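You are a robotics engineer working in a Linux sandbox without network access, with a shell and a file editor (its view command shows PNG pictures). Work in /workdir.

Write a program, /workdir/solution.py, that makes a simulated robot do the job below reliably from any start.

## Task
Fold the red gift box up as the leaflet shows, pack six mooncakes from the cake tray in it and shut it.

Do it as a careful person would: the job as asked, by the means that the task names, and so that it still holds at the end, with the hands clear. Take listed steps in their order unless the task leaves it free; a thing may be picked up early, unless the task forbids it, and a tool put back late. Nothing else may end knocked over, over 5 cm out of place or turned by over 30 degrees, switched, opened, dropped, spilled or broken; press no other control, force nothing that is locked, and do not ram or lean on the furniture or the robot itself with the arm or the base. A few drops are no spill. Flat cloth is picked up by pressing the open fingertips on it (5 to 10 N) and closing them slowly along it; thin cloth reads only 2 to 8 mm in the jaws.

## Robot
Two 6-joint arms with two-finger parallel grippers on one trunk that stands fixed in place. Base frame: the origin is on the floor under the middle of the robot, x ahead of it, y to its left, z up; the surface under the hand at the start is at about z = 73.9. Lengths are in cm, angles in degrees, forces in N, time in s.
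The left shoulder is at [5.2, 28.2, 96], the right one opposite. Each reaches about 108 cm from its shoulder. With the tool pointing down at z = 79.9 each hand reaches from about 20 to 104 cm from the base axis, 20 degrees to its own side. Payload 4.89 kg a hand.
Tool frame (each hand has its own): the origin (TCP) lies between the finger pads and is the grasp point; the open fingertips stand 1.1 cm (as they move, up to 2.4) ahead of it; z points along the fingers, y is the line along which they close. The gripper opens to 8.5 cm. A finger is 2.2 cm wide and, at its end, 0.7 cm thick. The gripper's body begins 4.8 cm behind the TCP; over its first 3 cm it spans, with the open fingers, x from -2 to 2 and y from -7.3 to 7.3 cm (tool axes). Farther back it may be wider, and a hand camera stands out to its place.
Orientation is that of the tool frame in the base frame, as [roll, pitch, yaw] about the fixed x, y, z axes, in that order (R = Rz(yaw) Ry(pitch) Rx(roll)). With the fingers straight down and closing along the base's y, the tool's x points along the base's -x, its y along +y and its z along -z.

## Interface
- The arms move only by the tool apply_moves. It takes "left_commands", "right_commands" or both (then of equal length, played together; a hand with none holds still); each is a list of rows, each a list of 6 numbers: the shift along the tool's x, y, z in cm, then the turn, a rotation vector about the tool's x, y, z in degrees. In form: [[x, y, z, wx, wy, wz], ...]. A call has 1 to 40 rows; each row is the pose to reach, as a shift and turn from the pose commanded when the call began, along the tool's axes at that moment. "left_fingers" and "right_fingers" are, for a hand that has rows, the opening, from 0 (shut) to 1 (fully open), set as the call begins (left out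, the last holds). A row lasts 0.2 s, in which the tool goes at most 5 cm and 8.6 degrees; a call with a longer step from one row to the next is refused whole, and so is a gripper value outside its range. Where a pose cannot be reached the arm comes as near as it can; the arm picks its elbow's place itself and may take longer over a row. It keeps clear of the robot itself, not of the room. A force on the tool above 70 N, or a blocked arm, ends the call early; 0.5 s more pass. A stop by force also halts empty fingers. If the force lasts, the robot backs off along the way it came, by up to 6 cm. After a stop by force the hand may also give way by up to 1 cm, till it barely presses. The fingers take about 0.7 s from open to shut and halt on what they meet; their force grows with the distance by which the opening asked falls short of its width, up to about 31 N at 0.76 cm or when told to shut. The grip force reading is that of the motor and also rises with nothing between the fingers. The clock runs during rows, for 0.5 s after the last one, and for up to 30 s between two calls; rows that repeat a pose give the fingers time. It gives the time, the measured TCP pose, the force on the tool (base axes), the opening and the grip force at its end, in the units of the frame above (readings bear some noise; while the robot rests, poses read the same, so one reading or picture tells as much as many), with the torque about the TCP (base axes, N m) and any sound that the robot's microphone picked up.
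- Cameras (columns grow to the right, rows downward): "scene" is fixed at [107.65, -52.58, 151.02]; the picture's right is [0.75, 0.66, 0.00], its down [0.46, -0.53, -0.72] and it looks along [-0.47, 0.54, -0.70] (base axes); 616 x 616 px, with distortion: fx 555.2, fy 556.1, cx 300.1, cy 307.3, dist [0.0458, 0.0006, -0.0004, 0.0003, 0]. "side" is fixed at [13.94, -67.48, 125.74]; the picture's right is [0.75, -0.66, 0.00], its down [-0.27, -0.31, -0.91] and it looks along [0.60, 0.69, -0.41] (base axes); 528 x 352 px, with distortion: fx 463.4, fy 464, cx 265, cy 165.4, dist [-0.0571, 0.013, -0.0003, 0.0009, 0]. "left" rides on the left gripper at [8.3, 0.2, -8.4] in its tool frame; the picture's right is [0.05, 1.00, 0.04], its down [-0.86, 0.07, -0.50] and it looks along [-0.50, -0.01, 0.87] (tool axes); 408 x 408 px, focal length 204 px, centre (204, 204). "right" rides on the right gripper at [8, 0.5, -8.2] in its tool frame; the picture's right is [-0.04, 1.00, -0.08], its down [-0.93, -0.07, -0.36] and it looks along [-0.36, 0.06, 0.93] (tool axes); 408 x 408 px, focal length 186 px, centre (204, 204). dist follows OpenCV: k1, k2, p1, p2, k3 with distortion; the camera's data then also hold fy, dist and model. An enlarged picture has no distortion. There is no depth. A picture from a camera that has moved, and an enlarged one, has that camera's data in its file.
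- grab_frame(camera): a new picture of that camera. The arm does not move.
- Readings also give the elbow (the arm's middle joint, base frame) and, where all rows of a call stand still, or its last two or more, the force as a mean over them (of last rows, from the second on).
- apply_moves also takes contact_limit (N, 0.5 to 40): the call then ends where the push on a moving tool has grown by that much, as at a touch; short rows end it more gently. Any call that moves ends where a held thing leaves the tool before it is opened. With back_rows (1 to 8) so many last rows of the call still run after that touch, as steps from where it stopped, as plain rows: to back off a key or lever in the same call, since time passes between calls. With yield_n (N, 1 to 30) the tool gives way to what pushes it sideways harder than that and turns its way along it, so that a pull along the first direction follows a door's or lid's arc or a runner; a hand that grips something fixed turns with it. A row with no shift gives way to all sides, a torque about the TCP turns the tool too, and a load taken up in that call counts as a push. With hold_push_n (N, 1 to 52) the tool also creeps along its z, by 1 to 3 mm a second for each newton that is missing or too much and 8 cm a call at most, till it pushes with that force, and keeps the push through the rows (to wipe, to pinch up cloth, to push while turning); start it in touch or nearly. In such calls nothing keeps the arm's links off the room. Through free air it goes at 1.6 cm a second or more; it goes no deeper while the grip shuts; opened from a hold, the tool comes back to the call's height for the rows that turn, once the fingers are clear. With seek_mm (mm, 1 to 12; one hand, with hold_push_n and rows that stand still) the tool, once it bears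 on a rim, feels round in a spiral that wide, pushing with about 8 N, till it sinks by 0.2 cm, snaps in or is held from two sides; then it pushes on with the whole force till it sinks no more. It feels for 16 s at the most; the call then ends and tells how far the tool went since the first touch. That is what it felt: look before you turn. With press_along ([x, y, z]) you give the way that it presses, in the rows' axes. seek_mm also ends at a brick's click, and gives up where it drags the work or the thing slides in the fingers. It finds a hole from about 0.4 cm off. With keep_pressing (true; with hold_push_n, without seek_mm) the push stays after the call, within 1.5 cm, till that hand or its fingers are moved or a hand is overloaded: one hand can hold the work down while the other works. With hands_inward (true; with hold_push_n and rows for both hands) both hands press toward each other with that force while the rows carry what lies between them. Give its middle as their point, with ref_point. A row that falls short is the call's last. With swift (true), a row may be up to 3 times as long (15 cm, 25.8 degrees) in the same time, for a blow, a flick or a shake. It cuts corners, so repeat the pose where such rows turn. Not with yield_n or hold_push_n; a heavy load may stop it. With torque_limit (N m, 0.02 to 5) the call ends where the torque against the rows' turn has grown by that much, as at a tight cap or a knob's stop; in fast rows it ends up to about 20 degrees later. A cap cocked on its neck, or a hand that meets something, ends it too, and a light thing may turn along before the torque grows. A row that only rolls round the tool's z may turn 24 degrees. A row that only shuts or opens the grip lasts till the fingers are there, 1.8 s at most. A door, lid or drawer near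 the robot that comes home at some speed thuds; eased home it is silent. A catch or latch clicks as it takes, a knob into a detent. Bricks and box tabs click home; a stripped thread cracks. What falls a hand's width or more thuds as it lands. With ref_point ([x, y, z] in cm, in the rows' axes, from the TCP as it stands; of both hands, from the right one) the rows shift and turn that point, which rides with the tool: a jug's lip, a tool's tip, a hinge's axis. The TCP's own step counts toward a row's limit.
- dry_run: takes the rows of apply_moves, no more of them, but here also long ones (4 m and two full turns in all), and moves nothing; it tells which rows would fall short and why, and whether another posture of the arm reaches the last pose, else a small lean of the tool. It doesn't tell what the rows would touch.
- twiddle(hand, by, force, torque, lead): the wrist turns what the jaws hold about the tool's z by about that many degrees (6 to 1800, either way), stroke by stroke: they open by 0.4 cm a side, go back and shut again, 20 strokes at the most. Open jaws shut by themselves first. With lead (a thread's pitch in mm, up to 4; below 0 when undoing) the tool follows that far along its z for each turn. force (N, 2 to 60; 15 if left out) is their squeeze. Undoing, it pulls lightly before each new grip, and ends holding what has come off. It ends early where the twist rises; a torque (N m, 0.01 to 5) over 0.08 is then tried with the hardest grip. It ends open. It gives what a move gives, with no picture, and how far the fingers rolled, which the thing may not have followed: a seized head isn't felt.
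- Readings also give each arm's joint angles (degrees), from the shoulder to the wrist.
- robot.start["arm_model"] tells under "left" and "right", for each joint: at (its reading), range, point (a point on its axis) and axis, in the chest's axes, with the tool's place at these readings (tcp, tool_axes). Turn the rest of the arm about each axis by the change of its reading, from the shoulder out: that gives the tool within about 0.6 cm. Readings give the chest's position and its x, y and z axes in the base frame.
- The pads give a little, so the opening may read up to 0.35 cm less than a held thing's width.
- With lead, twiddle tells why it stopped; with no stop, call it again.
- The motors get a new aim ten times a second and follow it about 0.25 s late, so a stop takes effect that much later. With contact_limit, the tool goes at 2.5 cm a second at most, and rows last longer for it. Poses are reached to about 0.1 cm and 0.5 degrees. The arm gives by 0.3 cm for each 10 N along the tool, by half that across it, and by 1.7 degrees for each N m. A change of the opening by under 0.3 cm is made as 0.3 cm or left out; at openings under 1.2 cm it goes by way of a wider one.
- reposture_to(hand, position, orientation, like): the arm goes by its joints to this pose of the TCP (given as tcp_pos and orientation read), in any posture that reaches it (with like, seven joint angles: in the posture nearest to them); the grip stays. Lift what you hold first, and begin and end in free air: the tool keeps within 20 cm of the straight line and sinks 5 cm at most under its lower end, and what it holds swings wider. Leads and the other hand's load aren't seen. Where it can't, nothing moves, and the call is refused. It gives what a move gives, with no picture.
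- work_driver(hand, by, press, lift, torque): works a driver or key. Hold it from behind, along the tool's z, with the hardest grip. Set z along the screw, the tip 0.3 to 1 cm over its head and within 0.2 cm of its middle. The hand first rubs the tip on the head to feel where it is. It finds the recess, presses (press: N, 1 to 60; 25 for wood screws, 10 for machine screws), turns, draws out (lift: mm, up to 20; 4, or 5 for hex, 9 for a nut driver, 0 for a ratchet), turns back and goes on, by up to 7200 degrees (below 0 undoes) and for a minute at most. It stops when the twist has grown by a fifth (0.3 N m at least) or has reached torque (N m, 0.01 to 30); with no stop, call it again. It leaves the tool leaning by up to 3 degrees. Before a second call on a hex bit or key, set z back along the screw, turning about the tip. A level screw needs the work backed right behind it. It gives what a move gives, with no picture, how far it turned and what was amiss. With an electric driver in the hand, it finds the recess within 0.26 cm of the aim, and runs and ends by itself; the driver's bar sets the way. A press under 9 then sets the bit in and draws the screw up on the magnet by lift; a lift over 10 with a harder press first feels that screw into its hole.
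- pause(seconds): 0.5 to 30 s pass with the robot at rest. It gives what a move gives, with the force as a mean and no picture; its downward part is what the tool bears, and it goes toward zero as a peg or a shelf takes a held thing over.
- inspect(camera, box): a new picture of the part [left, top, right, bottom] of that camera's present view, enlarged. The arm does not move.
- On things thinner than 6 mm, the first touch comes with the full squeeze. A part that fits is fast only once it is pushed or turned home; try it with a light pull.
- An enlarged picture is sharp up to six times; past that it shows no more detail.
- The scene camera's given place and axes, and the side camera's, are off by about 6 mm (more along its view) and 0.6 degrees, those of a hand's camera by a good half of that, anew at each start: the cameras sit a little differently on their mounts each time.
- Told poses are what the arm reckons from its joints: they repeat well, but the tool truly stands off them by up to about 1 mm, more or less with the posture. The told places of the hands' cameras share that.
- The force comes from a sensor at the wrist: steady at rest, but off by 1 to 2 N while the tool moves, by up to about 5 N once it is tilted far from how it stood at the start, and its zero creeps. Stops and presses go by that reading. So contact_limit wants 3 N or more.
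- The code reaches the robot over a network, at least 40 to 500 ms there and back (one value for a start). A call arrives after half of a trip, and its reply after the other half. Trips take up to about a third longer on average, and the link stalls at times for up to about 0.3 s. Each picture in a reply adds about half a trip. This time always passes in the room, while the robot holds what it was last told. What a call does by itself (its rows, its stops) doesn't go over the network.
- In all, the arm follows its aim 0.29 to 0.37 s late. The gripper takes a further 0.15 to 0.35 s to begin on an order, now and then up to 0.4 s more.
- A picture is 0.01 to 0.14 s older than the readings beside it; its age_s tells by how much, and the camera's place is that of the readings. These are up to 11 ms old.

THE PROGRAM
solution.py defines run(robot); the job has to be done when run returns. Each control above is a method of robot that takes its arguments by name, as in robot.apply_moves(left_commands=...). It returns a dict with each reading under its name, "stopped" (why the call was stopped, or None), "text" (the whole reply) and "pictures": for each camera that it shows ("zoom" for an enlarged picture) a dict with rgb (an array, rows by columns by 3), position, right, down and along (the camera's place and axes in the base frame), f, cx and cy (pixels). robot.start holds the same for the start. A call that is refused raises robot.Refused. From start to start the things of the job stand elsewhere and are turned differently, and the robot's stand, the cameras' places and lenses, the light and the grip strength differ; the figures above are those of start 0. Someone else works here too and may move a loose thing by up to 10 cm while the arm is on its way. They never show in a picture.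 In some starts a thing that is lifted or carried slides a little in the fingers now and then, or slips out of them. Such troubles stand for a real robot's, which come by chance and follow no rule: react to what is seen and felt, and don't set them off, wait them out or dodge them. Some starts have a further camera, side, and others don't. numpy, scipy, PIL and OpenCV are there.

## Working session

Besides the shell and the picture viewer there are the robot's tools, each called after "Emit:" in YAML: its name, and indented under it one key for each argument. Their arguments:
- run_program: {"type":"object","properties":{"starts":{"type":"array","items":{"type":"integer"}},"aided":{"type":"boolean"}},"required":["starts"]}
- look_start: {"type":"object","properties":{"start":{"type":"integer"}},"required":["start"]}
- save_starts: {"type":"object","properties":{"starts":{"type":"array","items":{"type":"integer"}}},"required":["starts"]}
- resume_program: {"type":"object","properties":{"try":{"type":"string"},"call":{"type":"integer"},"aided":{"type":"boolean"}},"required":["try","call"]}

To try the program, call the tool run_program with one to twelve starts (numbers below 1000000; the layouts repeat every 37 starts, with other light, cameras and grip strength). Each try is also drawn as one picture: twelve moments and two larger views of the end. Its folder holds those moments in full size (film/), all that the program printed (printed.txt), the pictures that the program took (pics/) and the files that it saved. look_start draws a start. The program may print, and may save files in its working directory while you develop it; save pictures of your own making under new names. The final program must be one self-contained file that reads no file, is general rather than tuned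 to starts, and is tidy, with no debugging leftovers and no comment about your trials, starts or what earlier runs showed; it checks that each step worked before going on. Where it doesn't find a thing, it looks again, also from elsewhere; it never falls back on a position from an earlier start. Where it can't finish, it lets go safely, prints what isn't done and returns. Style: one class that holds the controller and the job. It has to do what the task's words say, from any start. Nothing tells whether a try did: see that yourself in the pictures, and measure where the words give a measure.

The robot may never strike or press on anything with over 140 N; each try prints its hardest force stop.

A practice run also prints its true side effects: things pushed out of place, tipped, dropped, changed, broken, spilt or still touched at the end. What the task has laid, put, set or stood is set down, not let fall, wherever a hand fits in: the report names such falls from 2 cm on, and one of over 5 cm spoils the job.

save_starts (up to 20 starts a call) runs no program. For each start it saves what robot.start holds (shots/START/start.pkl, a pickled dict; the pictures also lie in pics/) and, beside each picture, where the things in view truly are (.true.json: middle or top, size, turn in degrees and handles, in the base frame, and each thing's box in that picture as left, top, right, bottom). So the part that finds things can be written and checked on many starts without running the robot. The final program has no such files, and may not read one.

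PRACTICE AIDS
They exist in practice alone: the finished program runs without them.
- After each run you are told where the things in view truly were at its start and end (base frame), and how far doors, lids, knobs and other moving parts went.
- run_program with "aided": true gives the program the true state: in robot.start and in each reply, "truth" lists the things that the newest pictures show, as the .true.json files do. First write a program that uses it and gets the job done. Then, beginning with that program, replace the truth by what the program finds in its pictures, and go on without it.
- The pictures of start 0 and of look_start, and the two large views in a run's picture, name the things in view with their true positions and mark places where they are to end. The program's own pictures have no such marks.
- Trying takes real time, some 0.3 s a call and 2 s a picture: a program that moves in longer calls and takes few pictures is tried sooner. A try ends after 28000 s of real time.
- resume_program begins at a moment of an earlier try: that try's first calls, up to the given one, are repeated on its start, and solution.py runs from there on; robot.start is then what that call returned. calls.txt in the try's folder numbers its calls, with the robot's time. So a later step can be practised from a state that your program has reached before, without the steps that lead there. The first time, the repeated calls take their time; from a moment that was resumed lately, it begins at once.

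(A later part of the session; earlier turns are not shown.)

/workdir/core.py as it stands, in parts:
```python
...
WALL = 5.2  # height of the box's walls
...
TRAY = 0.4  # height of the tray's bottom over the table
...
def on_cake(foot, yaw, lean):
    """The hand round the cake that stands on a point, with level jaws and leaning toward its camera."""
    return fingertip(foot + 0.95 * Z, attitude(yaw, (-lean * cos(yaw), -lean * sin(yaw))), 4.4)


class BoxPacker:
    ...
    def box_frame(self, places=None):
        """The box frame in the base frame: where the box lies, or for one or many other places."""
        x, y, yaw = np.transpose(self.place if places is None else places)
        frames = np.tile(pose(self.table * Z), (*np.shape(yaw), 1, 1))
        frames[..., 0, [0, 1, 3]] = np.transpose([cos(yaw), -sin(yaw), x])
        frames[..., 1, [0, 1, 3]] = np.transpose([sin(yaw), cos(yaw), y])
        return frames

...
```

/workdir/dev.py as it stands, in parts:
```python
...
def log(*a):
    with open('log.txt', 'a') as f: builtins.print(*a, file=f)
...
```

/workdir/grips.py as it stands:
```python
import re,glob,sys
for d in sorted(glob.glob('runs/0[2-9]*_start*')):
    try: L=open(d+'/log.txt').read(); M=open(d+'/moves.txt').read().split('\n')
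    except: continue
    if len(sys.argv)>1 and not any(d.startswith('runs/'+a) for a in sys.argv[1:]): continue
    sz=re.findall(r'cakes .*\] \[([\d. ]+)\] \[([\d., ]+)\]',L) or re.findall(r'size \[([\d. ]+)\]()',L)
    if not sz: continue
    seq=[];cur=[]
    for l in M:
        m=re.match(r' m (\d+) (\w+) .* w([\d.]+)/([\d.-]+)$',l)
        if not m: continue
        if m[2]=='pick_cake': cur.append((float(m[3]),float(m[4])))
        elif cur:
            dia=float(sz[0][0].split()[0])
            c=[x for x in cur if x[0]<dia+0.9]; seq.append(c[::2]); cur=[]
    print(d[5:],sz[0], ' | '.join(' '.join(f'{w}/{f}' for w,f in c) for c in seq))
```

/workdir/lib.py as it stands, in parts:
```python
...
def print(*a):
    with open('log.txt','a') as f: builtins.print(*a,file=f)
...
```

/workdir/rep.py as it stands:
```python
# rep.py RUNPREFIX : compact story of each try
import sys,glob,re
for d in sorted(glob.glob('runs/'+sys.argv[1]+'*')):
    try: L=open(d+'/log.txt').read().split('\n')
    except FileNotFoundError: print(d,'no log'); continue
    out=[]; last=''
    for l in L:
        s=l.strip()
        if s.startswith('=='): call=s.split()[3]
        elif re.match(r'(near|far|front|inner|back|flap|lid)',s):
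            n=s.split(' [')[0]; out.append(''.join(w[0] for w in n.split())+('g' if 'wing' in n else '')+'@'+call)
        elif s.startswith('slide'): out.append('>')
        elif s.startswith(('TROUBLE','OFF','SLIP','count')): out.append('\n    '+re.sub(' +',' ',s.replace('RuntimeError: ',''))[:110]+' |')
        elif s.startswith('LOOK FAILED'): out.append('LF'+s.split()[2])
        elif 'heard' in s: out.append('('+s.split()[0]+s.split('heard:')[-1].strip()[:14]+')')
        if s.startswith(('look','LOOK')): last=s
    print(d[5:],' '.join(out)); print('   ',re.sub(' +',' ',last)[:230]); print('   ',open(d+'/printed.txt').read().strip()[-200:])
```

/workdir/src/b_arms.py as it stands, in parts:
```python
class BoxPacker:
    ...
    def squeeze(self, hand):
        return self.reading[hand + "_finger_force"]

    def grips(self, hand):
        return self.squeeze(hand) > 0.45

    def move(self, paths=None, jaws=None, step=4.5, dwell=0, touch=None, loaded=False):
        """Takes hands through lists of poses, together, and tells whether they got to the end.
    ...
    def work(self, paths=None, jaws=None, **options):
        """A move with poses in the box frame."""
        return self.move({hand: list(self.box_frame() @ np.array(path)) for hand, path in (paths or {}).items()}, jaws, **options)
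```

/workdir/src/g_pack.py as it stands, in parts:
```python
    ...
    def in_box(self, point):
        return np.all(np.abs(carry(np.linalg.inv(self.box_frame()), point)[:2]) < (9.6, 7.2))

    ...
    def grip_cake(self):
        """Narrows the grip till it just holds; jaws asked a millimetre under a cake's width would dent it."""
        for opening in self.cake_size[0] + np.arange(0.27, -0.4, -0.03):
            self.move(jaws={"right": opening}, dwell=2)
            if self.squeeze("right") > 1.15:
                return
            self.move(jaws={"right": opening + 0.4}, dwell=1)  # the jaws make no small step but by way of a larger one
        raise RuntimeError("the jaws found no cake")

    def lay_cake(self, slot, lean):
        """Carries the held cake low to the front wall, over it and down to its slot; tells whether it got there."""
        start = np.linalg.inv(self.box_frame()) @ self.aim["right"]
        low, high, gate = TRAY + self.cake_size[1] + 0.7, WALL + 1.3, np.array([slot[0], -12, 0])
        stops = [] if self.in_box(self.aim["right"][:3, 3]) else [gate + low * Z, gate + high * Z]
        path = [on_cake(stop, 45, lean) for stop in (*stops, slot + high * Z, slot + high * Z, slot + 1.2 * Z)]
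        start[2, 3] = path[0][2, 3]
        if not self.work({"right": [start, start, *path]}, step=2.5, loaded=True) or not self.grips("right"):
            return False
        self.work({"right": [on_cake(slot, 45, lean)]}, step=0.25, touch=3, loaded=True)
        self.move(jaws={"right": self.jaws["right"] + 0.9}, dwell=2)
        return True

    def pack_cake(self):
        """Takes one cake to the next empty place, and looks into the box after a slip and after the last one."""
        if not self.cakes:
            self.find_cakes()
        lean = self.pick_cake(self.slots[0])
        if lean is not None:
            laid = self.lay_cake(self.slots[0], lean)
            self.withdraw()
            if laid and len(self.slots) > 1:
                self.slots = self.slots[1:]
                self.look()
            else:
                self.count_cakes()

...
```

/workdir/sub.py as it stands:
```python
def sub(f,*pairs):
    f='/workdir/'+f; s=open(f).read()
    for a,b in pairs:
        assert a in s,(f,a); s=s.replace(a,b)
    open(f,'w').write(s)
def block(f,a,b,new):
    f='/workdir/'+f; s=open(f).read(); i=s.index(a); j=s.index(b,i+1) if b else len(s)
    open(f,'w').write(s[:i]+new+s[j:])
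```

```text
truly, at the start (base frame, cm): red gift box middle [66.8, 18.0, 74.6], turned 13.0 degrees; mooncake middle [75.0, -5.9, 76.2], turned 161.0 degrees; red gift box inside top [66.7, 18.1, 74.7], turned 13.0 degrees; mooncake middle [80.5, -13.5, 76.2], turned 52.0 degrees; mooncake middle [74.1, -12.3, 76.2], turned -101.0 degrees; mooncake middle [71.0, -19.1, 76.2], turned 71.0 degrees; mooncake middle [80.6, -6.7, 76.2], turned -165.0 degrees; mooncake middle [78.1, -20.2, 76.2], turned 30.0 degrees; red gift box left back ear middle [52.7, 24.7, 74.6], turned to 0.0 degrees (shut 90.0, open 0.0); red gift box left side middle [54.9, 15.2, 74.6], turned to 0.0 degrees (shut 90.0, open 0.0); red gift box left lid wing middle [51.4, 34.6, 74.6], turned to 0.0 degrees (shut 90.0, open 0.0); red gift box back wall middle [64.6, 27.5, 74.6], turned to -0.0 degrees (shut 90.0, open 0.0); red gift box left front ear middle [57.1, 5.6, 74.6], turned to -0.0 degrees (shut 90.0, open 0.0); red gift box lid middle [62.5, 36.8, 74.6], turned to 0.0 degrees (shut 90.0, open 0.0); red gift box front wall middle [69.0, 8.4, 74.6], turned to -0.0 degrees (shut 90.0, open 0.0); cake tray middle [76.3, -14.0, 75.0], turned -11.0 degrees
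truly, at the end (base frame, cm): red gift box middle [67.6, 17.9, 74.6], turned 2.0 degrees; mooncake middle [72.8, 20.5, 76.0], turned 160.0 degrees; red gift box inside top [67.6, 18.1, 74.7], turned 2.0 degrees; mooncake middle [73.0, 15.1, 76.0], turned -166.0 degrees; mooncake middle [67.4, 20.6, 76.0], turned -129.0 degrees; mooncake middle [67.7, 15.1, 76.0], turned 52.0 degrees; mooncake middle [62.1, 20.5, 76.0], turned 70.0 degrees; mooncake middle [62.3, 15.0, 76.0], turned 30.0 degrees; red gift box left front ear middle [61.1, 10.8, 77.2], turned to 89.6 degrees (shut 90.0, open 0.0); red gift box left back ear middle [60.6, 24.7, 77.2], turned to 90.5 degrees (shut 90.0, open 0.0); red gift box wall top middle [67.8, 10.9, 79.8], turned to 85.1 degrees (shut 90.0, open 0.0); red gift box back wall middle [67.4, 25.3, 77.2], turned to 87.7 degrees (shut 90.0, open 0.0); cake tray middle [76.4, -14.0, 75.0], turned -11.0 degrees; red gift box front wall middle [67.8, 10.7, 77.2], turned to 89.5 degrees (shut 90.0, open 0.0); red gift box lid flap middle [67.8, 11.6, 78.1], turned to 89.3 degrees (shut 90.0, open 0.0); red gift box inner wall middle [67.8, 11.2, 77.3], turned to 94.1 degrees (shut 90.0, open 0.0)
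truly, parts that move: red gift box left back ear turns from 90 (shut) to 0 (open) degrees: 0 at the start, -47.9 to 170.2 on the way, 90.5 at the end; red gift box left side turns from 90 (shut) to 0 (open) degrees: 0 at the start, 0 to 156.9 on the way, 89.1 at the end; red gift box left lid wing turns from 90 (shut) to 0 (open) degrees: 0 at the start, 0 to 172 on the way, 91.3 at the end; red gift box back wall turns from 90 (shut) to 0 (open) degrees: -0 at the start, -0.2 to 90.5 on the way, 87.7 at the end; red gift box left front ear turns from 90 (shut) to 0 (open) degrees: -0 at the start, -48 to 172 on the way, 89.6 at the end; red gift box lid turns from 90 (shut) to 0 (open) degrees: 0 at the start, -0.6 to 90.3 on the way, 90.3 at the end; red gift box front wall turns from 90 (shut) to 0 (open) degrees: -0 at the start, -0 to 90.5 on the way, 89.5 at the end; red gift box right side turns from 90 (shut) to 0 (open) degrees: 0 at the start, 0 to 155.1 on the way, 89.1 at the end
The box is folded, packed with six mooncakes and shut.

start 27: the program ran to its end; ended at 808 s after 482 calls; force stops 0; side effects: none; picture: runs/050_start27/film.png
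truly, at the start (base frame, cm): red gift box middle [78.5, 28.4, 74.0], turned -10.0 degrees; mooncake middle [87.4, 6.6, 75.6], turned 112.0 degrees; red gift box inside top [78.5, 28.5, 74.1], turned -10.0 degrees; mooncake middle [93.2, 6.8, 75.6], turned 86.0 degrees; mooncake middle [88.1, -2.6, 75.6], turned -84.0 degrees; mooncake middle [96.4, 1.9, 75.6], turned -61.0 degrees; mooncake middle [82.2, -1.9, 75.6], turned 69.0 degrees; mooncake middle [81.1, 4.3, 75.6], turned 61.0 degrees; red gift box left back ear middle [68.3, 40.2, 74.0], turned to 0.0 degrees (shut 90.0, open 0.0); red gift box left side middle [66.5, 30.6, 74.0], turned to 0.0 degrees (shut 90.0, open 0.0); red gift box left lid wing middle [71.0, 49.7, 74.0], turned to 0.0 degrees (shut 90.0, open 0.0); red gift box left front ear middle [64.7, 20.9, 74.0], turned to -0.0 degrees (shut 90.0, open 0.0); cake tray middle [88.1, 2.0, 74.4], turned -75.0 degrees; red gift box inner wall middle [75.7, 13.2, 74.0], turned to -0.0 degrees (shut 90.0, open 0.0); red gift box back wall middle [80.3, 38.0, 74.0], turned to -0.0 degrees (shut 90.0, open 0.0); red gift box wall top middle [76.2, 15.9, 74.0], turned to -0.0 degrees (shut 90.0, open 0.0)
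truly, at the end (base frame, cm): red gift box middle [73.6, 19.2, 74.0], turned 10.0 degrees; mooncake middle [78.4, 22.6, 75.4], turned -30.0 degrees; red gift box inside top [73.6, 19.3, 74.1], turned 10.0 degrees; mooncake middle [79.4, 17.5, 75.4], turned 117.0 degrees; mooncake middle [73.0, 21.8, 75.4], turned 113.0 degrees; mooncake middle [73.9, 16.3, 75.4], turned 61.0 degrees; mooncake middle [67.7, 20.8, 75.4], turned 70.0 degrees; mooncake middle [68.7, 15.3, 75.4], turned -84.0 degrees; red gift box left front ear middle [68.3, 11.1, 76.6], turned to 89.6 degrees (shut 90.0, open 0.0); red gift box left back ear middle [65.7, 24.7, 76.6], turned to 92.0 degrees (shut 90.0, open 0.0); red gift box back wall middle [72.3, 26.3, 76.7], turned to 87.8 degrees (shut 90.0, open 0.0); red gift box left lid wing middle [64.5, 17.6, 77.5], turned to 90.9 degrees (shut 90.0, open 0.0); red gift box wall top middle [74.9, 12.3, 79.2], turned to 91.7 degrees (shut 90.0, open 0.0); red gift box left side middle [64.2, 17.4, 76.7], turned to 89.8 degrees (shut 90.0, open 0.0); red gift box front wall middle [74.9, 12.0, 76.7], turned to 89.5 degrees (shut 90.0, open 0.0); red gift box lid flap middle [74.7, 12.9, 77.5], turned to 89.3 degrees (shut 90.0, open 0.0)
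truly, parts that move: red gift box left back ear turns from 90 (shut) to 0 (open) degrees: 0 at the start, -45.8 to 172 on the way, 92 at the end; red gift box left side turns from 90 (shut) to 0 (open) degrees: 0 at the start, 0 to 156.4 on the way, 89.8 at the end; red gift box left lid wing turns from 90 (shut) to 0 (open) degrees: 0 at the start, 0 to 172 on the way, 90.9 at the end; red gift box left front ear turns from 90 (shut) to 0 (open) degrees: -0 at the start, -45.9 to 170.8 on the way, 89.6 at the end; red gift box inner wall turns from 90 (shut) to 0 (open) degrees: -0 at the start, -0 to 96.8 on the way, 87.5 at the end; red gift box back wall turns from 90 (shut) to 0 (open) degrees: -0 at the start, -0.4 to 90.5 on the way, 87.8 at the end; red gift box wall top turns from 90 (shut) to 0 (open) degrees: -0 at the start, -0 to 102.2 on the way, 91.7 at the end; red gift box front wall turns from 90 (shut) to 0 (open) degrees: -0 at the start, -0 to 90.5 on the way, 89.5 at the end
The box is folded, packed with six mooncakes and shut.

start 28: the program ran to its end; ended at 810 s after 456 calls; force stops 0; side effects: none; picture: runs/050_start28/film.png
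truly, at the start (base frame, cm): red gift box middle [82.4, -2.0, 74.1], turned -11.0 degrees; mooncake middle [82.2, -35.2, 75.7], turned 57.0 degrees; red gift box inside top [82.4, -1.8, 74.2], turned -11.0 degrees; mooncake middle [82.6, -26.8, 75.7], turned -120.0 degrees; mooncake middle [90.1, -29.2, 75.7], turned 1.0 degrees; mooncake middle [81.5, -43.3, 75.7], turned 83.0 degrees; mooncake middle [90.0, -43.3, 75.7], turned 171.0 degrees; mooncake middle [88.7, -36.8, 75.7], turned -140.0 degrees; red gift box left side middle [70.4, 0.5, 74.1], turned to 0.0 degrees (shut 90.0, open 0.0); red gift box left back ear middle [72.4, 10.0, 74.1], turned to 0.0 degrees (shut 90.0, open 0.0); red gift box left front ear middle [68.5, -9.2, 74.1], turned to -0.0 degrees (shut 90.0, open 0.0); red gift box left lid wing middle [75.3, 19.5, 74.1], turned to 0.0 degrees (shut 90.0, open 0.0); red gift box back wall middle [84.4, 7.7, 74.1], turned to -0.0 degrees (shut 90.0, open 0.0); red gift box front wall middle [80.4, -11.6, 74.1], turned to -0.0 degrees (shut 90.0, open 0.0); red gift box lid middle [86.2, 16.9, 74.1], turned to 0.0 degrees (shut 90.0, open 0.0); cake tray middle [86.4, -34.7, 74.5], turned -7.0 degrees
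truly, at the end (base frame, cm): red gift box middle [75.3, -3.1, 74.1], turned -3.0 degrees; mooncake middle [80.8, -0.8, 75.5], turned -120.0 degrees; red gift box inside top [75.3, -2.9, 74.2], turned -3.0 degrees; mooncake middle [80.6, -6.1, 75.5], turned 1.0 degrees; mooncake middle [75.3, -0.3, 75.5], turned 57.0 degrees; mooncake middle [75.1, -5.9, 75.5], turned -140.0 degrees; mooncake middle [69.9, -0.1, 75.5], turned 83.0 degrees; mooncake middle [69.8, -5.6, 75.5], turned 171.0 degrees; red gift box left back ear middle [68.9, 4.3, 76.7], turned to 89.5 degrees (shut 90.0, open 0.0); red gift box left front ear middle [68.3, -9.7, 76.7], turned to 89.6 degrees (shut 90.0, open 0.0); red gift box wall top middle [75.0, -10.1, 79.3], turned to 85.3 degrees (shut 90.0, open 0.0); red gift box front wall middle [74.9, -10.3, 76.7], turned to 89.5 degrees (shut 90.0, open 0.0); red gift box lid flap middle [75.0, -9.4, 77.8], turned to 89.8 degrees (shut 90.0, open 0.0); red gift box inner wall middle [75.0, -9.8, 76.8], turned to 93.9 degrees (shut 90.0, open 0.0); red gift box back wall middle [75.7, 4.2, 76.7], turned to 87.5 degrees (shut 90.0, open 0.0); red gift box left lid wing middle [66.1, -2.4, 77.7], turned to 91.2 degrees (shut 90.0, open 0.0)
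truly, parts that move: red gift box left side turns from 90 (shut) to 0 (open) degrees: 0 at the start, 0 to 155.9 on the way, 89.1 at the end; red gift box left back ear turns from 90 (shut) to 0 (open) degrees: 0 at the start, -44.2 to 171.1 on the way, 89.5 at the end; red gift box left front ear turns from 90 (shut) to 0 (open) degrees: -0 at the start, -44.3 to 169.8 on the way, 89.6 at the end; red gift box left lid wing turns from 90 (shut) to 0 (open) degrees: 0 at the start, 0 to 172 on the way, 91.2 at the end; red gift box back wall turns from 90 (shut) to 0 (open) degrees: -0 at the start, -0.3 to 90.5 on the way, 87.5 at the end; red gift box front wall turns from 90 (shut) to 0 (open) degrees: -0 at the start, -0 to 90.5 on the way, 89.5 at the end; red gift box lid turns from 90 (shut) to 0 (open) degrees: 0 at the start, -0.3 to 89.7 on the way, 89.6 at the end; red gift box right side turns from 90 (shut) to 0 (open) degrees: 0 at the start, 0 to 154.6 on the way, 89.3 at the end
The box is folded, packed with six mooncakes and shut.

start 29: the program ran to its end; ended at 554 s after 330 calls; force stops 0; side effects: none; picture: runs/050_start29/film.png
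truly, at the start (base frame, cm): red gift box middle [67.2, 44.7, 73.5], turned 38.0 degrees; mooncake middle [74.7, 11.2, 75.0], turned -91.0 degrees; red gift box inside top [67.1, 44.8, 73.6], turned 38.0 degrees; mooncake middle [83.5, 14.4, 75.0], turned -66.0 degrees; mooncake middle [79.8, 7.8, 75.0], turned -173.0 degrees; mooncake middle [79.2, 19.7, 75.0], turned 131.0 degrees; mooncake middle [91.9, 9.1, 75.0], turned 136.0 degrees; mooncake middle [86.7, 5.0, 75.0], turned 99.0 degrees; red gift box back wall middle [61.1, 52.4, 73.5], turned to -0.0 degrees (shut 90.0, open 0.0); red gift box left side middle [57.6, 37.1, 73.5], turned to 0.0 degrees (shut 90.0, open 0.0); red gift box left back ear middle [51.6, 44.8, 73.5], turned to 0.0 degrees (shut 90.0, open 0.0); red gift box front wall middle [73.3, 37.0, 73.5], turned to -0.0 degrees (shut 90.0, open 0.0); red gift box left front ear middle [63.7, 29.4, 73.5], turned to -0.0 degrees (shut 90.0, open 0.0); red gift box right side middle [76.8, 52.2, 73.5], turned to -0.0 degrees (shut 90.0, open 0.0); red gift box wall top middle [75.0, 34.7, 73.5], turned to -0.0 degrees (shut 90.0, open 0.0); red gift box lid middle [55.3, 59.8, 73.5], turned to -0.0 degrees (shut 90.0, open 0.0)
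truly, at the end (base frame, cm): red gift box middle [70.0, 33.0, 73.5], turned 58.0 degrees; mooncake middle [74.6, 9.4, 75.0], turned -87.0 degrees; red gift box inside top [69.9, 33.0, 73.6], turned 58.0 degrees; mooncake middle [83.1, 13.2, 75.0], turned -61.0 degrees; mooncake middle [79.8, 6.4, 75.0], turned -169.0 degrees; mooncake middle [78.3, 18.2, 75.0], turned 136.0 degrees; mooncake middle [91.9, 8.7, 75.0], turned 140.0 degrees; mooncake middle [87.0, 4.1, 75.0], turned 104.0 degrees; red gift box right lid wing middle [60.4, 49.8, 81.3], turned to 90.1 degrees (shut 90.0, open 0.0); red gift box lid flap middle [49.5, 45.7, 84.9], turned to 48.0 degrees (shut 90.0, open 0.0); red gift box lid middle [55.0, 42.3, 79.4], turned to -0.2 degrees (shut 90.0, open 0.0); red gift box left side middle [64.9, 24.8, 76.1], turned to 89.6 degrees (shut 90.0, open 0.0); red gift box right back ear middle [67.8, 42.4, 76.1], turned to 92.1 degrees (shut 90.0, open 0.0); red gift box left lid wing middle [50.7, 34.1, 81.3], turned to 91.4 degrees (shut 90.0, open 0.0); red gift box left front ear middle [72.4, 23.6, 76.1], turned to 89.6 degrees (shut 90.0, open 0.0); red gift box back wall middle [61.9, 38.0, 74.8], turned to 29.7 degrees (shut 90.0, open 0.0)
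truly, parts that move: red gift box back wall turns from 90 (shut) to 0 (open) degrees: -0 at the start, -0.6 to 29.7 on the way, 29.7 at the end; red gift box left side turns from 90 (shut) to 0 (open) degrees: 0 at the start, 0 to 158 on the way, 89.6 at the end; red gift box left back ear turns from 90 (shut) to 0 (open) degrees: 0 at the start, -52.2 to 172 on the way, 91.3 at the end; red gift box front wall turns from 90 (shut) to 0 (open) degrees: -0 at the start, -0 to 90.5 on the way, 89.5 at the end; red gift box left front ear turns from 90 (shut) to 0 (open) degrees: -0 at the start, -52.3 to 172 on the way, 89.6 at the end; red gift box right side turns from 90 (shut) to 0 (open) degrees: -0 at the start, -0 to 155.1 on the way, 89.6 at the end; red gift box wall top turns from 90 (shut) to 0 (open) degrees: -0 at the start, -0 to 102 on the way, 93.3 at the end; red gift box lid turns from 90 (shut) to 0 (open) degrees: -0 at the start, -0.2 to 9.2 on the way, -0.2 at the end
Not done, as there is no room to work on the lid. Still to fold: lid. Cakes still to pack: 6.

start 30: the program ran to its end; ended at 880 s after 457 calls; force stops 0; side effects: none; picture: runs/050_start30/film.png
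truly, at the start (base frame, cm): red gift box middle [80.0, 4.6, 74.2], turned -7.0 degrees; mooncake middle [91.7, -33.6, 75.9], turned -12.0 degrees; red gift box inside top [80.0, 4.7, 74.3], turned -7.0 degrees; mooncake middle [93.8, -23.9, 75.9], turned 124.0 degrees; mooncake middle [98.8, -28.3, 75.9], turned -124.0 degrees; mooncake middle [80.9, -31.0, 75.9], turned 57.0 degrees; mooncake middle [85.3, -36.3, 75.9], turned 12.0 degrees; mooncake middle [88.2, -25.7, 75.9], turned 135.0 degrees; red gift box left back ear middle [69.1, 15.8, 74.2], turned to 0.0 degrees (shut 90.0, open 0.0); red gift box left side middle [67.8, 6.1, 74.2], turned to -0.0 degrees (shut 90.0, open 0.0); red gift box left front ear middle [66.6, -3.7, 74.2], turned to -0.0 degrees (shut 90.0, open 0.0); red gift box left lid wing middle [71.2, 25.5, 74.2], turned to 0.0 degrees (shut 90.0, open 0.0); red gift box back wall middle [81.2, 14.3, 74.2], turned to -0.0 degrees (shut 90.0, open 0.0); red gift box lid middle [82.4, 23.7, 74.2], turned to 0.0 degrees (shut 90.0, open 0.0); red gift box front wall middle [78.7, -5.2, 74.2], turned to -0.0 degrees (shut 90.0, open 0.0); red gift box wall top middle [78.4, -8.0, 74.2], turned to -0.0 degrees (shut 90.0, open 0.0)
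truly, at the end (base frame, cm): red gift box middle [78.2, 1.3, 74.2], turned 1.0 degrees; mooncake middle [83.7, 3.9, 75.7], turned -79.0 degrees; red gift box inside top [78.2, 1.4, 74.3], turned 1.0 degrees; mooncake middle [83.8, -1.5, 75.7], turned 135.0 degrees; mooncake middle [78.2, 4.0, 75.7], turned 123.0 degrees; mooncake middle [78.3, -1.5, 75.7], turned 58.0 degrees; mooncake middle [72.8, 3.7, 75.7], turned -12.0 degrees; mooncake middle [72.9, -1.6, 75.7], turned 12.0 degrees; red gift box left front ear middle [71.7, -5.8, 76.8], turned to 89.6 degrees (shut 90.0, open 0.0); red gift box left back ear middle [71.3, 8.0, 76.8], turned to 91.7 degrees (shut 90.0, open 0.0); red gift box wall top middle [78.4, -5.7, 79.4], turned to 89.1 degrees (shut 90.0, open 0.0); red gift box back wall middle [78.1, 8.6, 76.8], turned to 87.8 degrees (shut 90.0, open 0.0); red gift box front wall middle [78.4, -6.0, 76.8], turned to 89.5 degrees (shut 90.0, open 0.0); red gift box lid flap middle [78.4, -5.1, 77.6], turned to 89.1 degrees (shut 90.0, open 0.0); red gift box inner wall middle [78.4, -5.4, 76.8], turned to 90.1 degrees (shut 90.0, open 0.0); red gift box left lid wing middle [69.1, 1.2, 77.6], turned to 91.8 degrees (shut 90.0, open 0.0)
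truly, parts that move: red gift box left back ear turns from 90 (shut) to 0 (open) degrees: 0 at the start, -46.6 to 171.5 on the way, 91.7 at the end; red gift box left side turns from 90 (shut) to 0 (open) degrees: -0 at the start, -0 to 156.5 on the way, 89.4 at the end; red gift box left front ear turns from 90 (shut) to 0 (open) degrees: -0 at the start, -46.7 to 172 on the way, 89.6 at the end; red gift box left lid wing turns from 90 (shut) to 0 (open) degrees: 0 at the start, 0 to 172 on the way, 91.8 at the end; red gift box back wall turns from 90 (shut) to 0 (open) degrees: -0 at the start, -0.3 to 90.5 on the way, 87.8 at the end; red gift box lid turns from 90 (shut) to 0 (open) degrees: 0 at the start, -0.3 to 90.5 on the way, 90.5 at the end; red gift box front wall turns from 90 (shut) to 0 (open) degrees: -0 at the start, -0 to 90.5 on the way, 89.5 at the end; red gift box wall top turns from 90 (shut) to 0 (open) degrees: -0 at the start, -0 to 92.3 on the way, 89.1 at the end
The box is folded, packed with six mooncakes and shut.

start 31: the program ran to its end; ended at 822 s after 487 calls; force stops 0; side effects: mc cake was dropped, not set down; mooncake was let fall 6 cm into its place; picture: runs/050_start31/film.png
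truly, at the start (base frame, cm): red gift box middle [78.4, 27.0, 74.5], turned 30.0 degrees; mooncake middle [77.7, -18.8, 76.1], turned -163.0 degrees; red gift box inside top [78.3, 27.1, 74.6], turned 30.0 degrees; mooncake middle [70.7, -18.5, 76.1], turned 157.0 degrees; mooncake middle [80.0, -11.8, 76.1], turned -94.0 degrees; mooncake middle [84.7, -20.4, 76.1], turned 130.0 degrees; mooncake middle [86.5, -13.5, 76.1], turned -42.0 degrees; mooncake middle [72.6, -13.2, 76.1], turned -63.0 degrees; red gift box left side middle [67.8, 20.9, 74.5], turned to 0.0 degrees (shut 90.0, open 0.0); red gift box left front ear middle [72.8, 12.3, 74.5], turned to -0.0 degrees (shut 90.0, open 0.0); red gift box left back ear middle [63.0, 29.4, 74.5], turned to 0.0 degrees (shut 90.0, open 0.0); cake tray middle [79.3, -16.2, 74.9], turned 90.0 degrees; red gift box front wall middle [83.3, 18.5, 74.5], turned to -0.0 degrees (shut 90.0, open 0.0); red gift box wall top middle [84.7, 16.0, 74.5], turned to -0.0 degrees (shut 90.0, open 0.0); red gift box back wall middle [73.5, 35.5, 74.5], turned to -0.0 degrees (shut 90.0, open 0.0); red gift box left lid wing middle [58.9, 38.4, 74.5], turned to 0.0 degrees (shut 90.0, open 0.0)
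truly, at the end (base frame, cm): red gift box middle [65.5, 20.8, 74.5], turned 11.0 degrees; mooncake middle [70.3, 24.2, 75.9], turned -63.0 degrees; red gift box inside top [65.5, 20.9, 74.6], turned 11.0 degrees; mooncake middle [71.4, 19.0, 75.9], turned -94.0 degrees; mooncake middle [64.9, 23.3, 75.9], turned 158.0 degrees; mooncake middle [65.9, 17.9, 75.9], turned -43.0 degrees; mooncake middle [60.8, 17.5, 75.9], turned 136.0 degrees; mooncake middle [59.8, 22.1, 75.9], turned -126.0 degrees; red gift box left front ear middle [60.3, 12.7, 77.1], turned to 89.6 degrees (shut 90.0, open 0.0); red gift box left back ear middle [57.5, 26.3, 77.1], turned to 91.2 degrees (shut 90.0, open 0.0); red gift box back wall middle [64.1, 28.0, 77.1], turned to 87.8 degrees (shut 90.0, open 0.0); red gift box left lid wing middle [56.4, 19.2, 77.9], turned to 90.9 degrees (shut 90.0, open 0.0); red gift box left side middle [56.1, 19.0, 77.1], turned to 89.5 degrees (shut 90.0, open 0.0); red gift box wall top middle [66.8, 13.9, 79.7], turned to 93.6 degrees (shut 90.0, open 0.0); red gift box front wall middle [66.9, 13.7, 77.1], turned to 89.5 degrees (shut 90.0, open 0.0); red gift box lid flap middle [66.7, 14.5, 77.8], turned to 88.7 degrees (shut 90.0, open 0.0)
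truly, parts that move: red gift box left side turns from 90 (shut) to 0 (open) degrees: 0 at the start, 0 to 159 on the way, 89.5 at the end; red gift box left front ear turns from 90 (shut) to 0 (open) degrees: -0 at the start, -55.6 to 170.4 on the way, 89.6 at the end; red gift box left back ear turns from 90 (shut) to 0 (open) degrees: 0 at the start, -55.5 to 169.9 on the way, 91.2 at the end; red gift box front wall turns from 90 (shut) to 0 (open) degrees: -0 at the start, -0 to 90.5 on the way, 89.5 at the end; red gift box wall top turns from 90 (shut) to 0 (open) degrees: -0 at the start, -0 to 102.1 on the way, 93.6 at the end; red gift box back wall turns from 90 (shut) to 0 (open) degrees: -0 at the start, -0.1 to 90.5 on the way, 87.8 at the end; red gift box left lid wing turns from 90 (shut) to 0 (open) degrees: 0 at the start, 0 to 172 on the way, 90.9 at the end; red gift box right side turns from 90 (shut) to 0 (open) degrees: 0 at the start, 0 to 154.4 on the way, 89.7 at the end
The box is folded, packed with six mooncakes and shut.
```

```bash
cd /workdir && python rep.py 050 | cut -c1-420; python grips.py 050 | sed -E 's/[0-9.]+\/0\.[0-2] //g'
```

```text
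050_start20 ns@14 > fs@30 nfe@59 ffe@75 nbe@91 fbe@107 fw@123 iw@138 (158click, click) nwg@165 fwg@181 f@197 bw@213 l@229 l@265 l@294 l@321 
    SLIP? cake gone 323 | l@323 l@359 l@388 
    count: empty 0 astray [] | l@425
    look 443 [71.42 3.67 12.45] 163/185 180/198 39/59 bw=87 l=90 f=92
    The box is folded, packed with six mooncakes and shut.
050_start21 > ns@14 fs@60 nfe@76 ffe@92 nbe@108 fbe@124 fw@140 iw@155 (175click, click) fwg@182 f@198 > nwg@214 bw@243 l@259 l@287 l@302 
    SLIP | 
    count: empty 3 astray [] | l@318 l@340 l@363 
    count: empty 0 astray [] | l@383
    look 401 [73.29 10.12 -2.51] 180/183 184/200 84/87 bw=87 l=89 f=92
    The box is folded, packed with six mooncakes and shut.
050_start22 fs@14 > ns@30 nfe@59 ffe@75 nbe@91 fbe@107 fw@123 iw@138 (159click, click) fwg@166 f@182 > nwg@198 bw@227 l@243 l@275 l@298 l@329 l@350 l@377 
    count: empty 0 astray [] | l@405
    look 423 [63.95 22.31 13.54] 87/105 166/217 0/0 bw=87 l=90 f=93
    The box is folded, packed with six mooncakes and shut.
050_start23 ns@14 fs@30 nfe@46 ffe@62 nbe@78 fbe@94 > fw@110 iw@138 (159click, click) fwg@166 f@182 > nwg@198 bw@227 l@243 l@273 l@308 l@343 l@378 l@403 
    count: empty 0 astray [] | l@435
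    look 453 [68.17 20.35 13.49] 179/188 170/201 92/100 bw=86 l=91 f=92
    The box is folded, packed with six mooncakes and shut.
050_start24 > fs@14 > ns@43 nfe@72 ffe@88 nbe@104 fbe@120 > fw@136 
    TROUBLE 164 there is no room to work on the inner wall | 
    TROUBLE 169 there is no room to work on the inner wall | 
    TROUBLE 184 there is no room to work on the inner wall | 
    TROUBLE 189 there is no room to work on the inner wall | 
    TROUBLE 204 there is no room to work on the inner wall | 
    TROUBLE 209 there is no room to work on the inner wall |
    look 209 [76.22 34.24 20.16] 152/163 73/137 193/198 fw=39 ns=82 fs=80
    Not done, as there is no room to work on the inner wall. Still to fold: inner wall, near wing, far wing, flap, back wall, lid. Cakes still to pack: 6.
050_start25 fs@14 > ns@30 nfe@59 ffe@75 nbe@91 fbe@107 fw@123 iw@138 (158click, click) nwg@165 fwg@181 f@197 bw@213 l@229 l@255 l@274 l@299 l@328 l@359 
    count: empty 0 astray [] | l@385
    look 403 [60.84 19.15 15.94] 212/231 205/233 16/19 bw=89 l=89 f=92
    The box is folded, packed with six mooncakes and shut.
050_start26 ns@14 fs@30 nfe@46 ffe@62 nbe@78 fbe@94 fw@110 
    TROUBLE 125 the front wall did not stay folded | fw@130 
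    TROUBLE 145 the front wall did not stay folded | fw@160 
    TROUBLE 175 the front wall did not stay folded | fw@180 > iw@195 (229click, click) nwg@236 fwg@252 f@268 bw@284 l@300 l@338 l@369 
    SLIP? cake gone 373 | l@373 l@413 l@448 l@481 
    count: empty 0 astray [] | l@525
    look 543 [67.55 18.01 1.48] 171/180 146/186 3/9 bw=87 l=90 f=91
    The box is folded, packed with six mooncakes and shut.
050_start27 ns@14 > fs@30 nfe@59 ffe@75 nbe@91 fbe@107 fw@123 iw@138 (159click, click) > nwg@166 fwg@195 f@211 bw@227 > l@243 
    TROUBLE 266 the fingers met something beside a cake | l@271 l@305 l@328 l@353 l@380 l@415 
    count: empty 0 astray [] | > l@449
    look 481 [73.63 19.2 10.09] 176/183 175/188 170/179 bw=88 l=90 f=93
    The box is folded, packed with six mooncakes and shut.
050_start28 ns@14 > fs@30 nfe@59 nbe@75 > ffe@91 fbe@120 fw@136 iw@151 (173click, click) nwg@180 fwg@196 f@212 bw@228 l@244 l@274 l@303 l@340 l@365 l@403 
    count: empty 0 astray [] | l@437
    look 455 [75.25 -3.04 -2.94] 140/150 182/196 11/12 bw=87 l=89 f=91
    The box is folded, packed with six mooncakes and shut.
050_start29 fs@14 > ns@30 nfe@59 ffe@75 nbe@91 fbe@107 fw@123 > LF142 LF142 iw@138 LF160 LF160 (181click, click) > LF192 LF192 fwg@188 > nwg@222 f@251 bw@267 
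    TROUBLE 283 there is no room to work on the lid | 
    TROUBLE 288 there is no room to work on the lid | 
    TROUBLE 303 there is no room to work on the lid | 
    TROUBLE 308 there is no room to work on the lid | 
    TROUBLE 323 there is no room to work on the lid | 
    TROUBLE 328 there is no room to work on the lid |
    look 328 [70.26 32.95 58.48] 181/266 160/166 120/148 bw=29 f=48
    Not done, as there is no room to work on the lid. Still to fold: lid. Cakes still to pack: 6.
050_start30 > ns@14 > fs@43 nfe@72 nbe@88 > ffe@104 fbe@133 fw@149 iw@164 (189click, click) nwg@196 fwg@212 f@228 bw@244 l@260 l@292 l@315 l@350 l@381 l@406 
    count: empty 0 astray [] | l@438
    look 456 [78.35 1.38 0.88] 161/185 149/202 80/116 bw=87 l=90 f=90
    The box is folded, packed with six mooncakes and shut.
050_start31 fs@14 > ns@30 nfe@59 ffe@75 nbe@91 fbe@107 fw@123 iw@138 (157click, click) nwg@164 fwg@180 f@196 bw@212 l@228 l@270 l@307 l@348 l@389 
    SLIP | 
    count: empty 1 astray [] | l@423 
    count: empty 0 astray [] | l@468
    look 486 [65.55 20.87 11.03] 190/206 182/197 79/83 bw=88 l=89 f=92
    The box is folded, packed with six mooncakes and shut.
050_start20 ('4.07 2.14', '')  |  |  |  |  | 
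050_start21 ('4.48 2.92', '')  |  |  |  |  | 
050_start22 ('4.42 2.56', '')  |  |  |  |  | 
050_start23 ('4.48 2.43', '')  |  |  |  |  | 
050_start25 ('4.44 2.23', '')  |  |  |  |  | 
050_start26 ('4.42 2.15', '')  |  |  |  |  |  | 
050_start27 ('4.16 2.28', '')  |  |  |  |  |  | 
050_start28 ('4.04 2.3 ', '')  |  |  |  |  | 
050_start30 ('4.41 2.49', '')  |  |  |  |  | 
050_start31 ('4.35 2.18', '')  |  |  |  |  | 
```

```bash
cd /workdir && cat > grips.py <<'E'
import re,glob,sys
for d in sorted(glob.glob('runs/'+sys.argv[1]+'*')):
    try: L=open(d+'/log.txt').read(); M=open(d+'/moves.txt').read().split('\n')
    except: continue
    sz=re.findall(r'size \[([\d. ]+)\]',L) or re.findall(r'cakes .*\] \[([\d. ]+)\] \[',L)
    stops=set(map(int,re.findall(r'STOP (\d+)',L)))
    seq=[];cur=[];lay=[]
    for l in M+[' m 9999 x  w0/0']:
        m=re.match(r' m (\d+) (\w+) .* w([\d.]+)/([\d.-]+)$',l)
        if not m: continue
        s=f'{m[3]}/{m[4]}'+('!' if {int(m[1]),int(m[1])-1}&stops else '')
        if m[2]=='grip_cake': cur.append(s)
        elif m[2]=='lay_cake': lay.append(s)
        elif cur:
            c=cur[::2]; seq.append(f'[{len(c)}] '+' '.join([x for x in c[:-2] if '!' in x]+c[-2:])+' > '+' '.join(lay[:1])); cur=[];lay=[]
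    if seq: print(d[5:],sz[:1],' | '.join(seq))
E
python grips.py 050; for s in 21 31; do grep -B3 -A3 "SLIP$" runs/050_start$s/log.txt | cut -c1-200; done
```

```text
050_start20 ['4.07 2.14'] [10] 4.21/0.9 4.17/1.5 > 4.17/1.6 | [9] 4.21/0.7 4.21/1.7 > 4.21/1.7 | [8] 4.25/0.6 4.21/1.5 > 4.21/1.1 | [10] 4.17/1.1 4.17/1.5 > 4.17/1.1 | [9] 4.21/1.0 4.17/1.6 > 4.17/1.9 | [10] 4.21/0.9 4.17/1.9! > 4.17/1.1
050_start21 ['4.48 2.92'] [6] 4.72/0.6 4.69/1.5 > 4.69/1.5 | [2] 4.83/1.1 4.79/1.5 > 4.79/0.8 | [1] 4.83/1.3 > 4.83/0.4 | [3] 4.83/1.1 4.79/1.2 > 4.79/1.8 | [6] 4.72/1.1 4.72/1.7 > 4.72/0.7 | [2] 4.83/0.2 4.79/1.3 > 4.79/0.9
050_start22 ['4.42 2.56'] [8] 4.56/1.1 4.56/1.5 > 4.56/1.6 | [6] 4.64/0.3 4.6/1.4 > 4.6/0.8 | [10] 4.52/1.1 4.48/1.4 > 4.48/1.3 | [5] 4.64/1.0 4.6/1.4 > 4.6/0.5 | [8] 4.56/0.4 4.52/1.2 > 4.52/1.0 | [6] 4.64/0.1 4.6/1.4 > 4.6/1.2
050_start23 ['4.48 2.43'] [7] 4.63/0.6 4.61/2.1 > 4.61/1.6 | [12] 4.52/0.0 4.48/1.3 > 4.44/1.0 | [12] 4.52/1.1 4.48/1.8 > 4.44/2.1 | [12] 4.48/0.8 4.44/1.3 > 4.44/1.2 | [7] 4.63/0.0 4.61/1.4 > 4.61/1.2 | [8] 4.63/0.7 4.56/1.5 > 4.56/1.8
050_start25 ['4.44 2.23'] [5] 4.67/0.8 4.65/1.3 > 4.6/1.0 | [4] 4.67/0.0 4.65/1.4 > 4.65/0.8 | [7] 4.6/0.8 4.6/2.5 > 4.55/1.9 | [9] 4.55/0.1 4.49/1.4 > 4.49/0.6 | [10] 4.53/1.0 4.49/1.4 > 4.49/1.4 | [5] 4.67/0.0 4.65/1.6 > 4.65/1.0
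050_start26 ['4.42 2.15'] [11] 4.52/0.9 4.44/1.2 > 4.44/1.0 | [10] 4.52/0.6 4.48/1.3 > 4.48/1.5 | [12] 4.48/0.8 4.44/1.5 > 4.44/1.8 | [12] 4.48/1.0 4.44/2.2 > 4.44/1.6 | [11] 4.48/1.0 4.44/1.3 > 4.44/1.0 | [14] 4.4/0.8 4.36/1.3 > 4.36/1.1
050_start27 ['4.16 2.28'] [9] 4.28/0.2 4.28/1.4 > 4.28/1.4 | [6] 4.32/0.1 4.28/1.3 > 4.28/0.9 | [7] 4.32/0.9 4.28/1.5 > 4.28/1.6 | [8] 4.28/0.5 4.24/1.6 > 4.24/1.5 | [12] 4.2/0.4 4.16/1.5 > 4.16/1.5 | [9] 4.24/0.0 4.2/1.6 > 4.2/1.1
050_start28 ['4.04 2.3 '] [7] 4.22/0.0 4.11/1.3 > 4.11/1.0 | [9] 4.14/0.1 4.11/1.5 > 4.11/1.4 | [13] 4.07/0.6 4.03/2.3 > 4.0/1.8 | [7] 4.22/0.0 4.14/1.6 > 4.14/1.1 | [13] 4.03/0.8! 4.03/0.5 4.0/1.9 > 4.0/1.2 | [9] 4.14/0.4 4.11/1.8 > 4.11/1.1
050_start30 ['4.41 2.49'] [8] 4.56/0.9 4.52/2.0 > 4.52/1.6 | [6] 4.59/0.0 4.56/1.3 > 4.56/1.1 | [12] 4.49/0.4 4.45/2.0 > 4.45/1.5 | [10] 4.49/0.5 4.45/2.1 > 4.45/2.2 | [7] 4.59/0.4 4.56/2.3 > 4.52/1.1 | [8] 4.56/0.3 4.52/1.4 > 4.52/1.7
050_start31 ['4.35 2.18'] [13] 4.35/0.8 4.32/1.4 > 4.32/1.1 | [13] 4.35/0.9 4.32/1.6 > 4.32/2.1 | [15] 4.28/0.2 4.25/1.5 > 4.25/1.5 | [15] 4.28/0.9 4.25/2.3 > 4.25/2.4 | [10] 4.45/0.1 4.35/1.2 > 4.32/0.2 | [12] 4.35/0.0 4.32/1.4 > 4.32/1.2
   spot 304 4
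   spot 306 4
   grip 4.83 1.3 lean 0
   SLIP
   look 318 [73.39 10.03 -2.43]  75/84 172/182 47/49 bw=30 f=47
   spot 318 3
   count: empty 3 astray []
   spot 391 1
   spot 393 1
   grip 4.35 1.2 lean 0
   SLIP
   look 423 [65.86 20.78 11.32]  53/68 178/185 211/225 bw=29 f=59
   spot 423 5
   count: empty 1 astray []
```

```bash
cd /workdir && python - <<'E'
from sub import *
block('src/g_pack.py','    def lay_cake','    def pack_cake','''    def lay_cake(self, slot, lean):
        """Carries the held cake low to the front wall, over it and down to its slot; tells whether it was felt all the way."""
        start = np.linalg.inv(self.box_frame()) @ self.aim["right"]
        low, high, gate = TRAY + self.cake_size[1] + 1, WALL + 1.3, np.array([slot[0], -12, 0])
        stops = [] if self.in_box(self.aim["right"][:3, 3]) else [gate + low * Z, gate + high * Z]
        path = [on_cake(stop, 45, lean) for stop in (*stops, slot + high * Z)]
        start[2, 3] = path[0][2, 3]
        if not self.work({"right": [start, start, *path]}, step=2.5, loaded=True):
            return False
        if self.grips("right"):
            self.work({"right": [on_cake(slot + 1.5 * Z, 45, lean)]}, step=1.5, loaded=True)
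        self.work({"right": [on_cake(slot, 45, lean)]}, step=0.15, touch=3)
        felt = self.grips("right")
        self.move(jaws={"right": self.jaws["right"] + 0.9}, dwell=2)
        return felt

''')
sub('src/g_pack.py',('self.squeeze("right") > 1.15','self.squeeze("right") > 1.45'))
sub('src/b_arms.py',('self.squeeze(hand) > 0.45','self.squeeze(hand) > 0.25'))
E
grep -v "^   [0-9]* spot" runs/050_start24/log.txt | cut -c1-190 | grep -v "^==" | sed -n 1,48p
```

```text
   calib [ 81.3   49.23 -17.43] [[202, 205], [46, 48], [132, 140], [184, 190]]
   STOP 2 stopped in row 15 (left hand): the force on the tool changed by as much as was asked; the commanded pose now lies on the row's lin
   calib [ 81.39  49.06 -17.44] [[93, 96], [41, 48], [118, 121], [48, 55], [159, 159], [65, 65], [202, 207]]
   spot 14 10
chart 73.38 [ 0.98  0.17 68.42] [81.89  1.6 ] {'scene': array([ 0.25,  0.2 ,  0.33,  0.35, -0.36, -0.3 ]), 'right': array([-0.26,  0.4 ,  0.32,  0.23, -0.01, -0.01]), 'left': array([ 0.07, -
   slide [ 81.39  49.06 -17.44] -> [ 75.39  40.06 -17.44] left 0 False
   look 18 [ 81.42  49.05 -17.43]  80/91 71/78 188/189 
   look 27 [ 75.77  40.48 -18.66]  93/104 54/72 185/188 
   far side [('l', [0.0, -0.0, -0.0]), ('r', [15.0, -15.0, -45.0])] [0.62]
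   look 31 [ 75.72  40.41 -18.27]  52/64 96/112 90/98 
   look 43 [ 75.59  40.45 -18.57]  88/91 81/95 125/133 fs=82 ffe=-27 fbe=-27
   slide [ 75.59  40.45 -18.57] -> [ 75.59  37.45 -38.57] left 2.8 False
   look 47 [ 75.57  40.51 -18.83]  71/89 69/83 184/187 fs=83 ffe=-28 fbe=-26
   look 56 [ 75.65  37.56 -39.14]  74/83 72/79 190/196 fs=84 ffe=-28 fbe=-25
   near side [('l', [0.0, -0.0, -0.0]), ('r', [30.0, -0.0, -45.0])] [1.07]
   look 60 [ 75.67  37.57 -38.84]  88/90 86/99 159/161 fs=85 ffe=-27 fbe=-27
   look 72 [ 75.94  37.4  -38.66]  105/116 105/120 154/161 ns=80 nfe=-29 nbe=-26 fs=85 ffe=-26 fbe=-27
   near front ear [('r', [90.0, -0.0, -30.0]), ('l', [-90.0, -0.0, 15.0])] [2.]
   look 76 [ 75.95  37.45 -38.88]  86/101 114/132 246/253 ns=83 nfe=-32 nbe=-31 fs=86 ffe=-27 fbe=-29
   look 88 [ 75.98  37.39 -39.03]  87/96 107/141 241/247 ns=82 nfe=91 nbe=-31 fs=84 ffe=-25 fbe=-27
   far front ear [('r', [90.0, -0.0, -30.0]), ('l', [-90.0, -0.0, 15.0])] [1.31]
   look 92 [ 75.98  37.53 -38.98]  89/97 134/151 97/103 ns=83 nbe=-33 fs=83 ffe=-23 fbe=-26
   look 104 [ 75.99  37.56 -39.43]  82/87 121/138 141/144 ns=81 nbe=-30 fs=83 ffe=91 fbe=-25
   near back ear [('l', [-90.0, -0.0, -0.0]), ('r', [90.0, -0.0, -38.0])] [2.]
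   look 108 [ 75.95  37.5  -39.42]  47/56 106/126 243/246 ns=82 nbe=-29 fs=82 fbe=-26
   look 120 [ 76.12  37.35 -39.35]  68/73 99/108 226/230 ns=81 nbe=91 fs=81 fbe=-25
   far back ear [('l', [-90.0, -0.0, -0.0]), ('r', [90.0, -0.0, -38.0])] [2.]
   look 124 [ 76.16  37.44 -39.18]  52/60 88/103 97/103 ns=80 fs=82 fbe=-24
   look 136 [ 76.22  37.36 -39.3 ]  85/97 89/105 109/114 ns=80 fs=82 fbe=93
   slide [ 76.22  37.36 -39.3 ] -> [76.22 34.36 20.7 ] left 2.8 False
   look 140 [ 76.17  37.29 -39.48]  66/76 48/55 225/231 ns=81 fs=77
   look 149 [76.36 34.11 20.38]  61/72 53/56 158/159 ns=82 fs=80
   front wall [('l', [90.0, -0.0, -0.0]), ('r', [-15.0, -42.0, -15.0])] [0.59]
   look 153 [76.23 34.27 20.72]  61/69 99/107 87/93 ns=82 fs=84
   look 164 [76.08 34.33 20.33]  47/61 83/102 72/79 fw=39 ns=82 fs=81
   TROUBLE 164 RuntimeError: there is no room to work on the inner wall
   look 169 [76.07 34.34 20.31]  39/46 79/97 71/78 fw=39 ns=83 fs=81
   TROUBLE 169 RuntimeError: there is no room to work on the inner wall
   look 174 [76.05 34.33 20.26]  28/30 80/96 66/78 fw=39 ns=83 fs=81
   spot 184 6
chart 73.38 [ 0.98  0.18 68.28] [81.88  1.88] {'scene': array([ 0.25,  0.2 ,  0.33,  0.35, -0.36, -0.3 ]), 'right': array([-0.26,  0.4 ,  0.32,  0.23, -0.01, -0.01]), 'left': array([ 0.07, -
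   TROUBLE 184 RuntimeError: there is no room to work on the inner wall
   look 189 [76.25 34.21 20.21]  123/139 71/144 197/202 fw=39 ns=82 fs=80
   TROUBLE 189 RuntimeError: there is no room to work on the inner wall
   look 194 [76.25 34.21 20.18]  133/148 72/145 192/201 fw=39 ns=82 fs=80
   spot 204 8
chart 73.38 [ 0.98  0.18 68.45] [81.87  1.79] {'scene': array([ 0.25,  0.2 ,  0.33,  0.35, -0.36, -0.3 ]), 'right': array([-0.26,  0.4 ,  0.32,  0.23, -0.01, -0.01]), 'left': array([ 0.07, -
   TROUBLE 204 RuntimeError: there is no room to work on the inner wall
```

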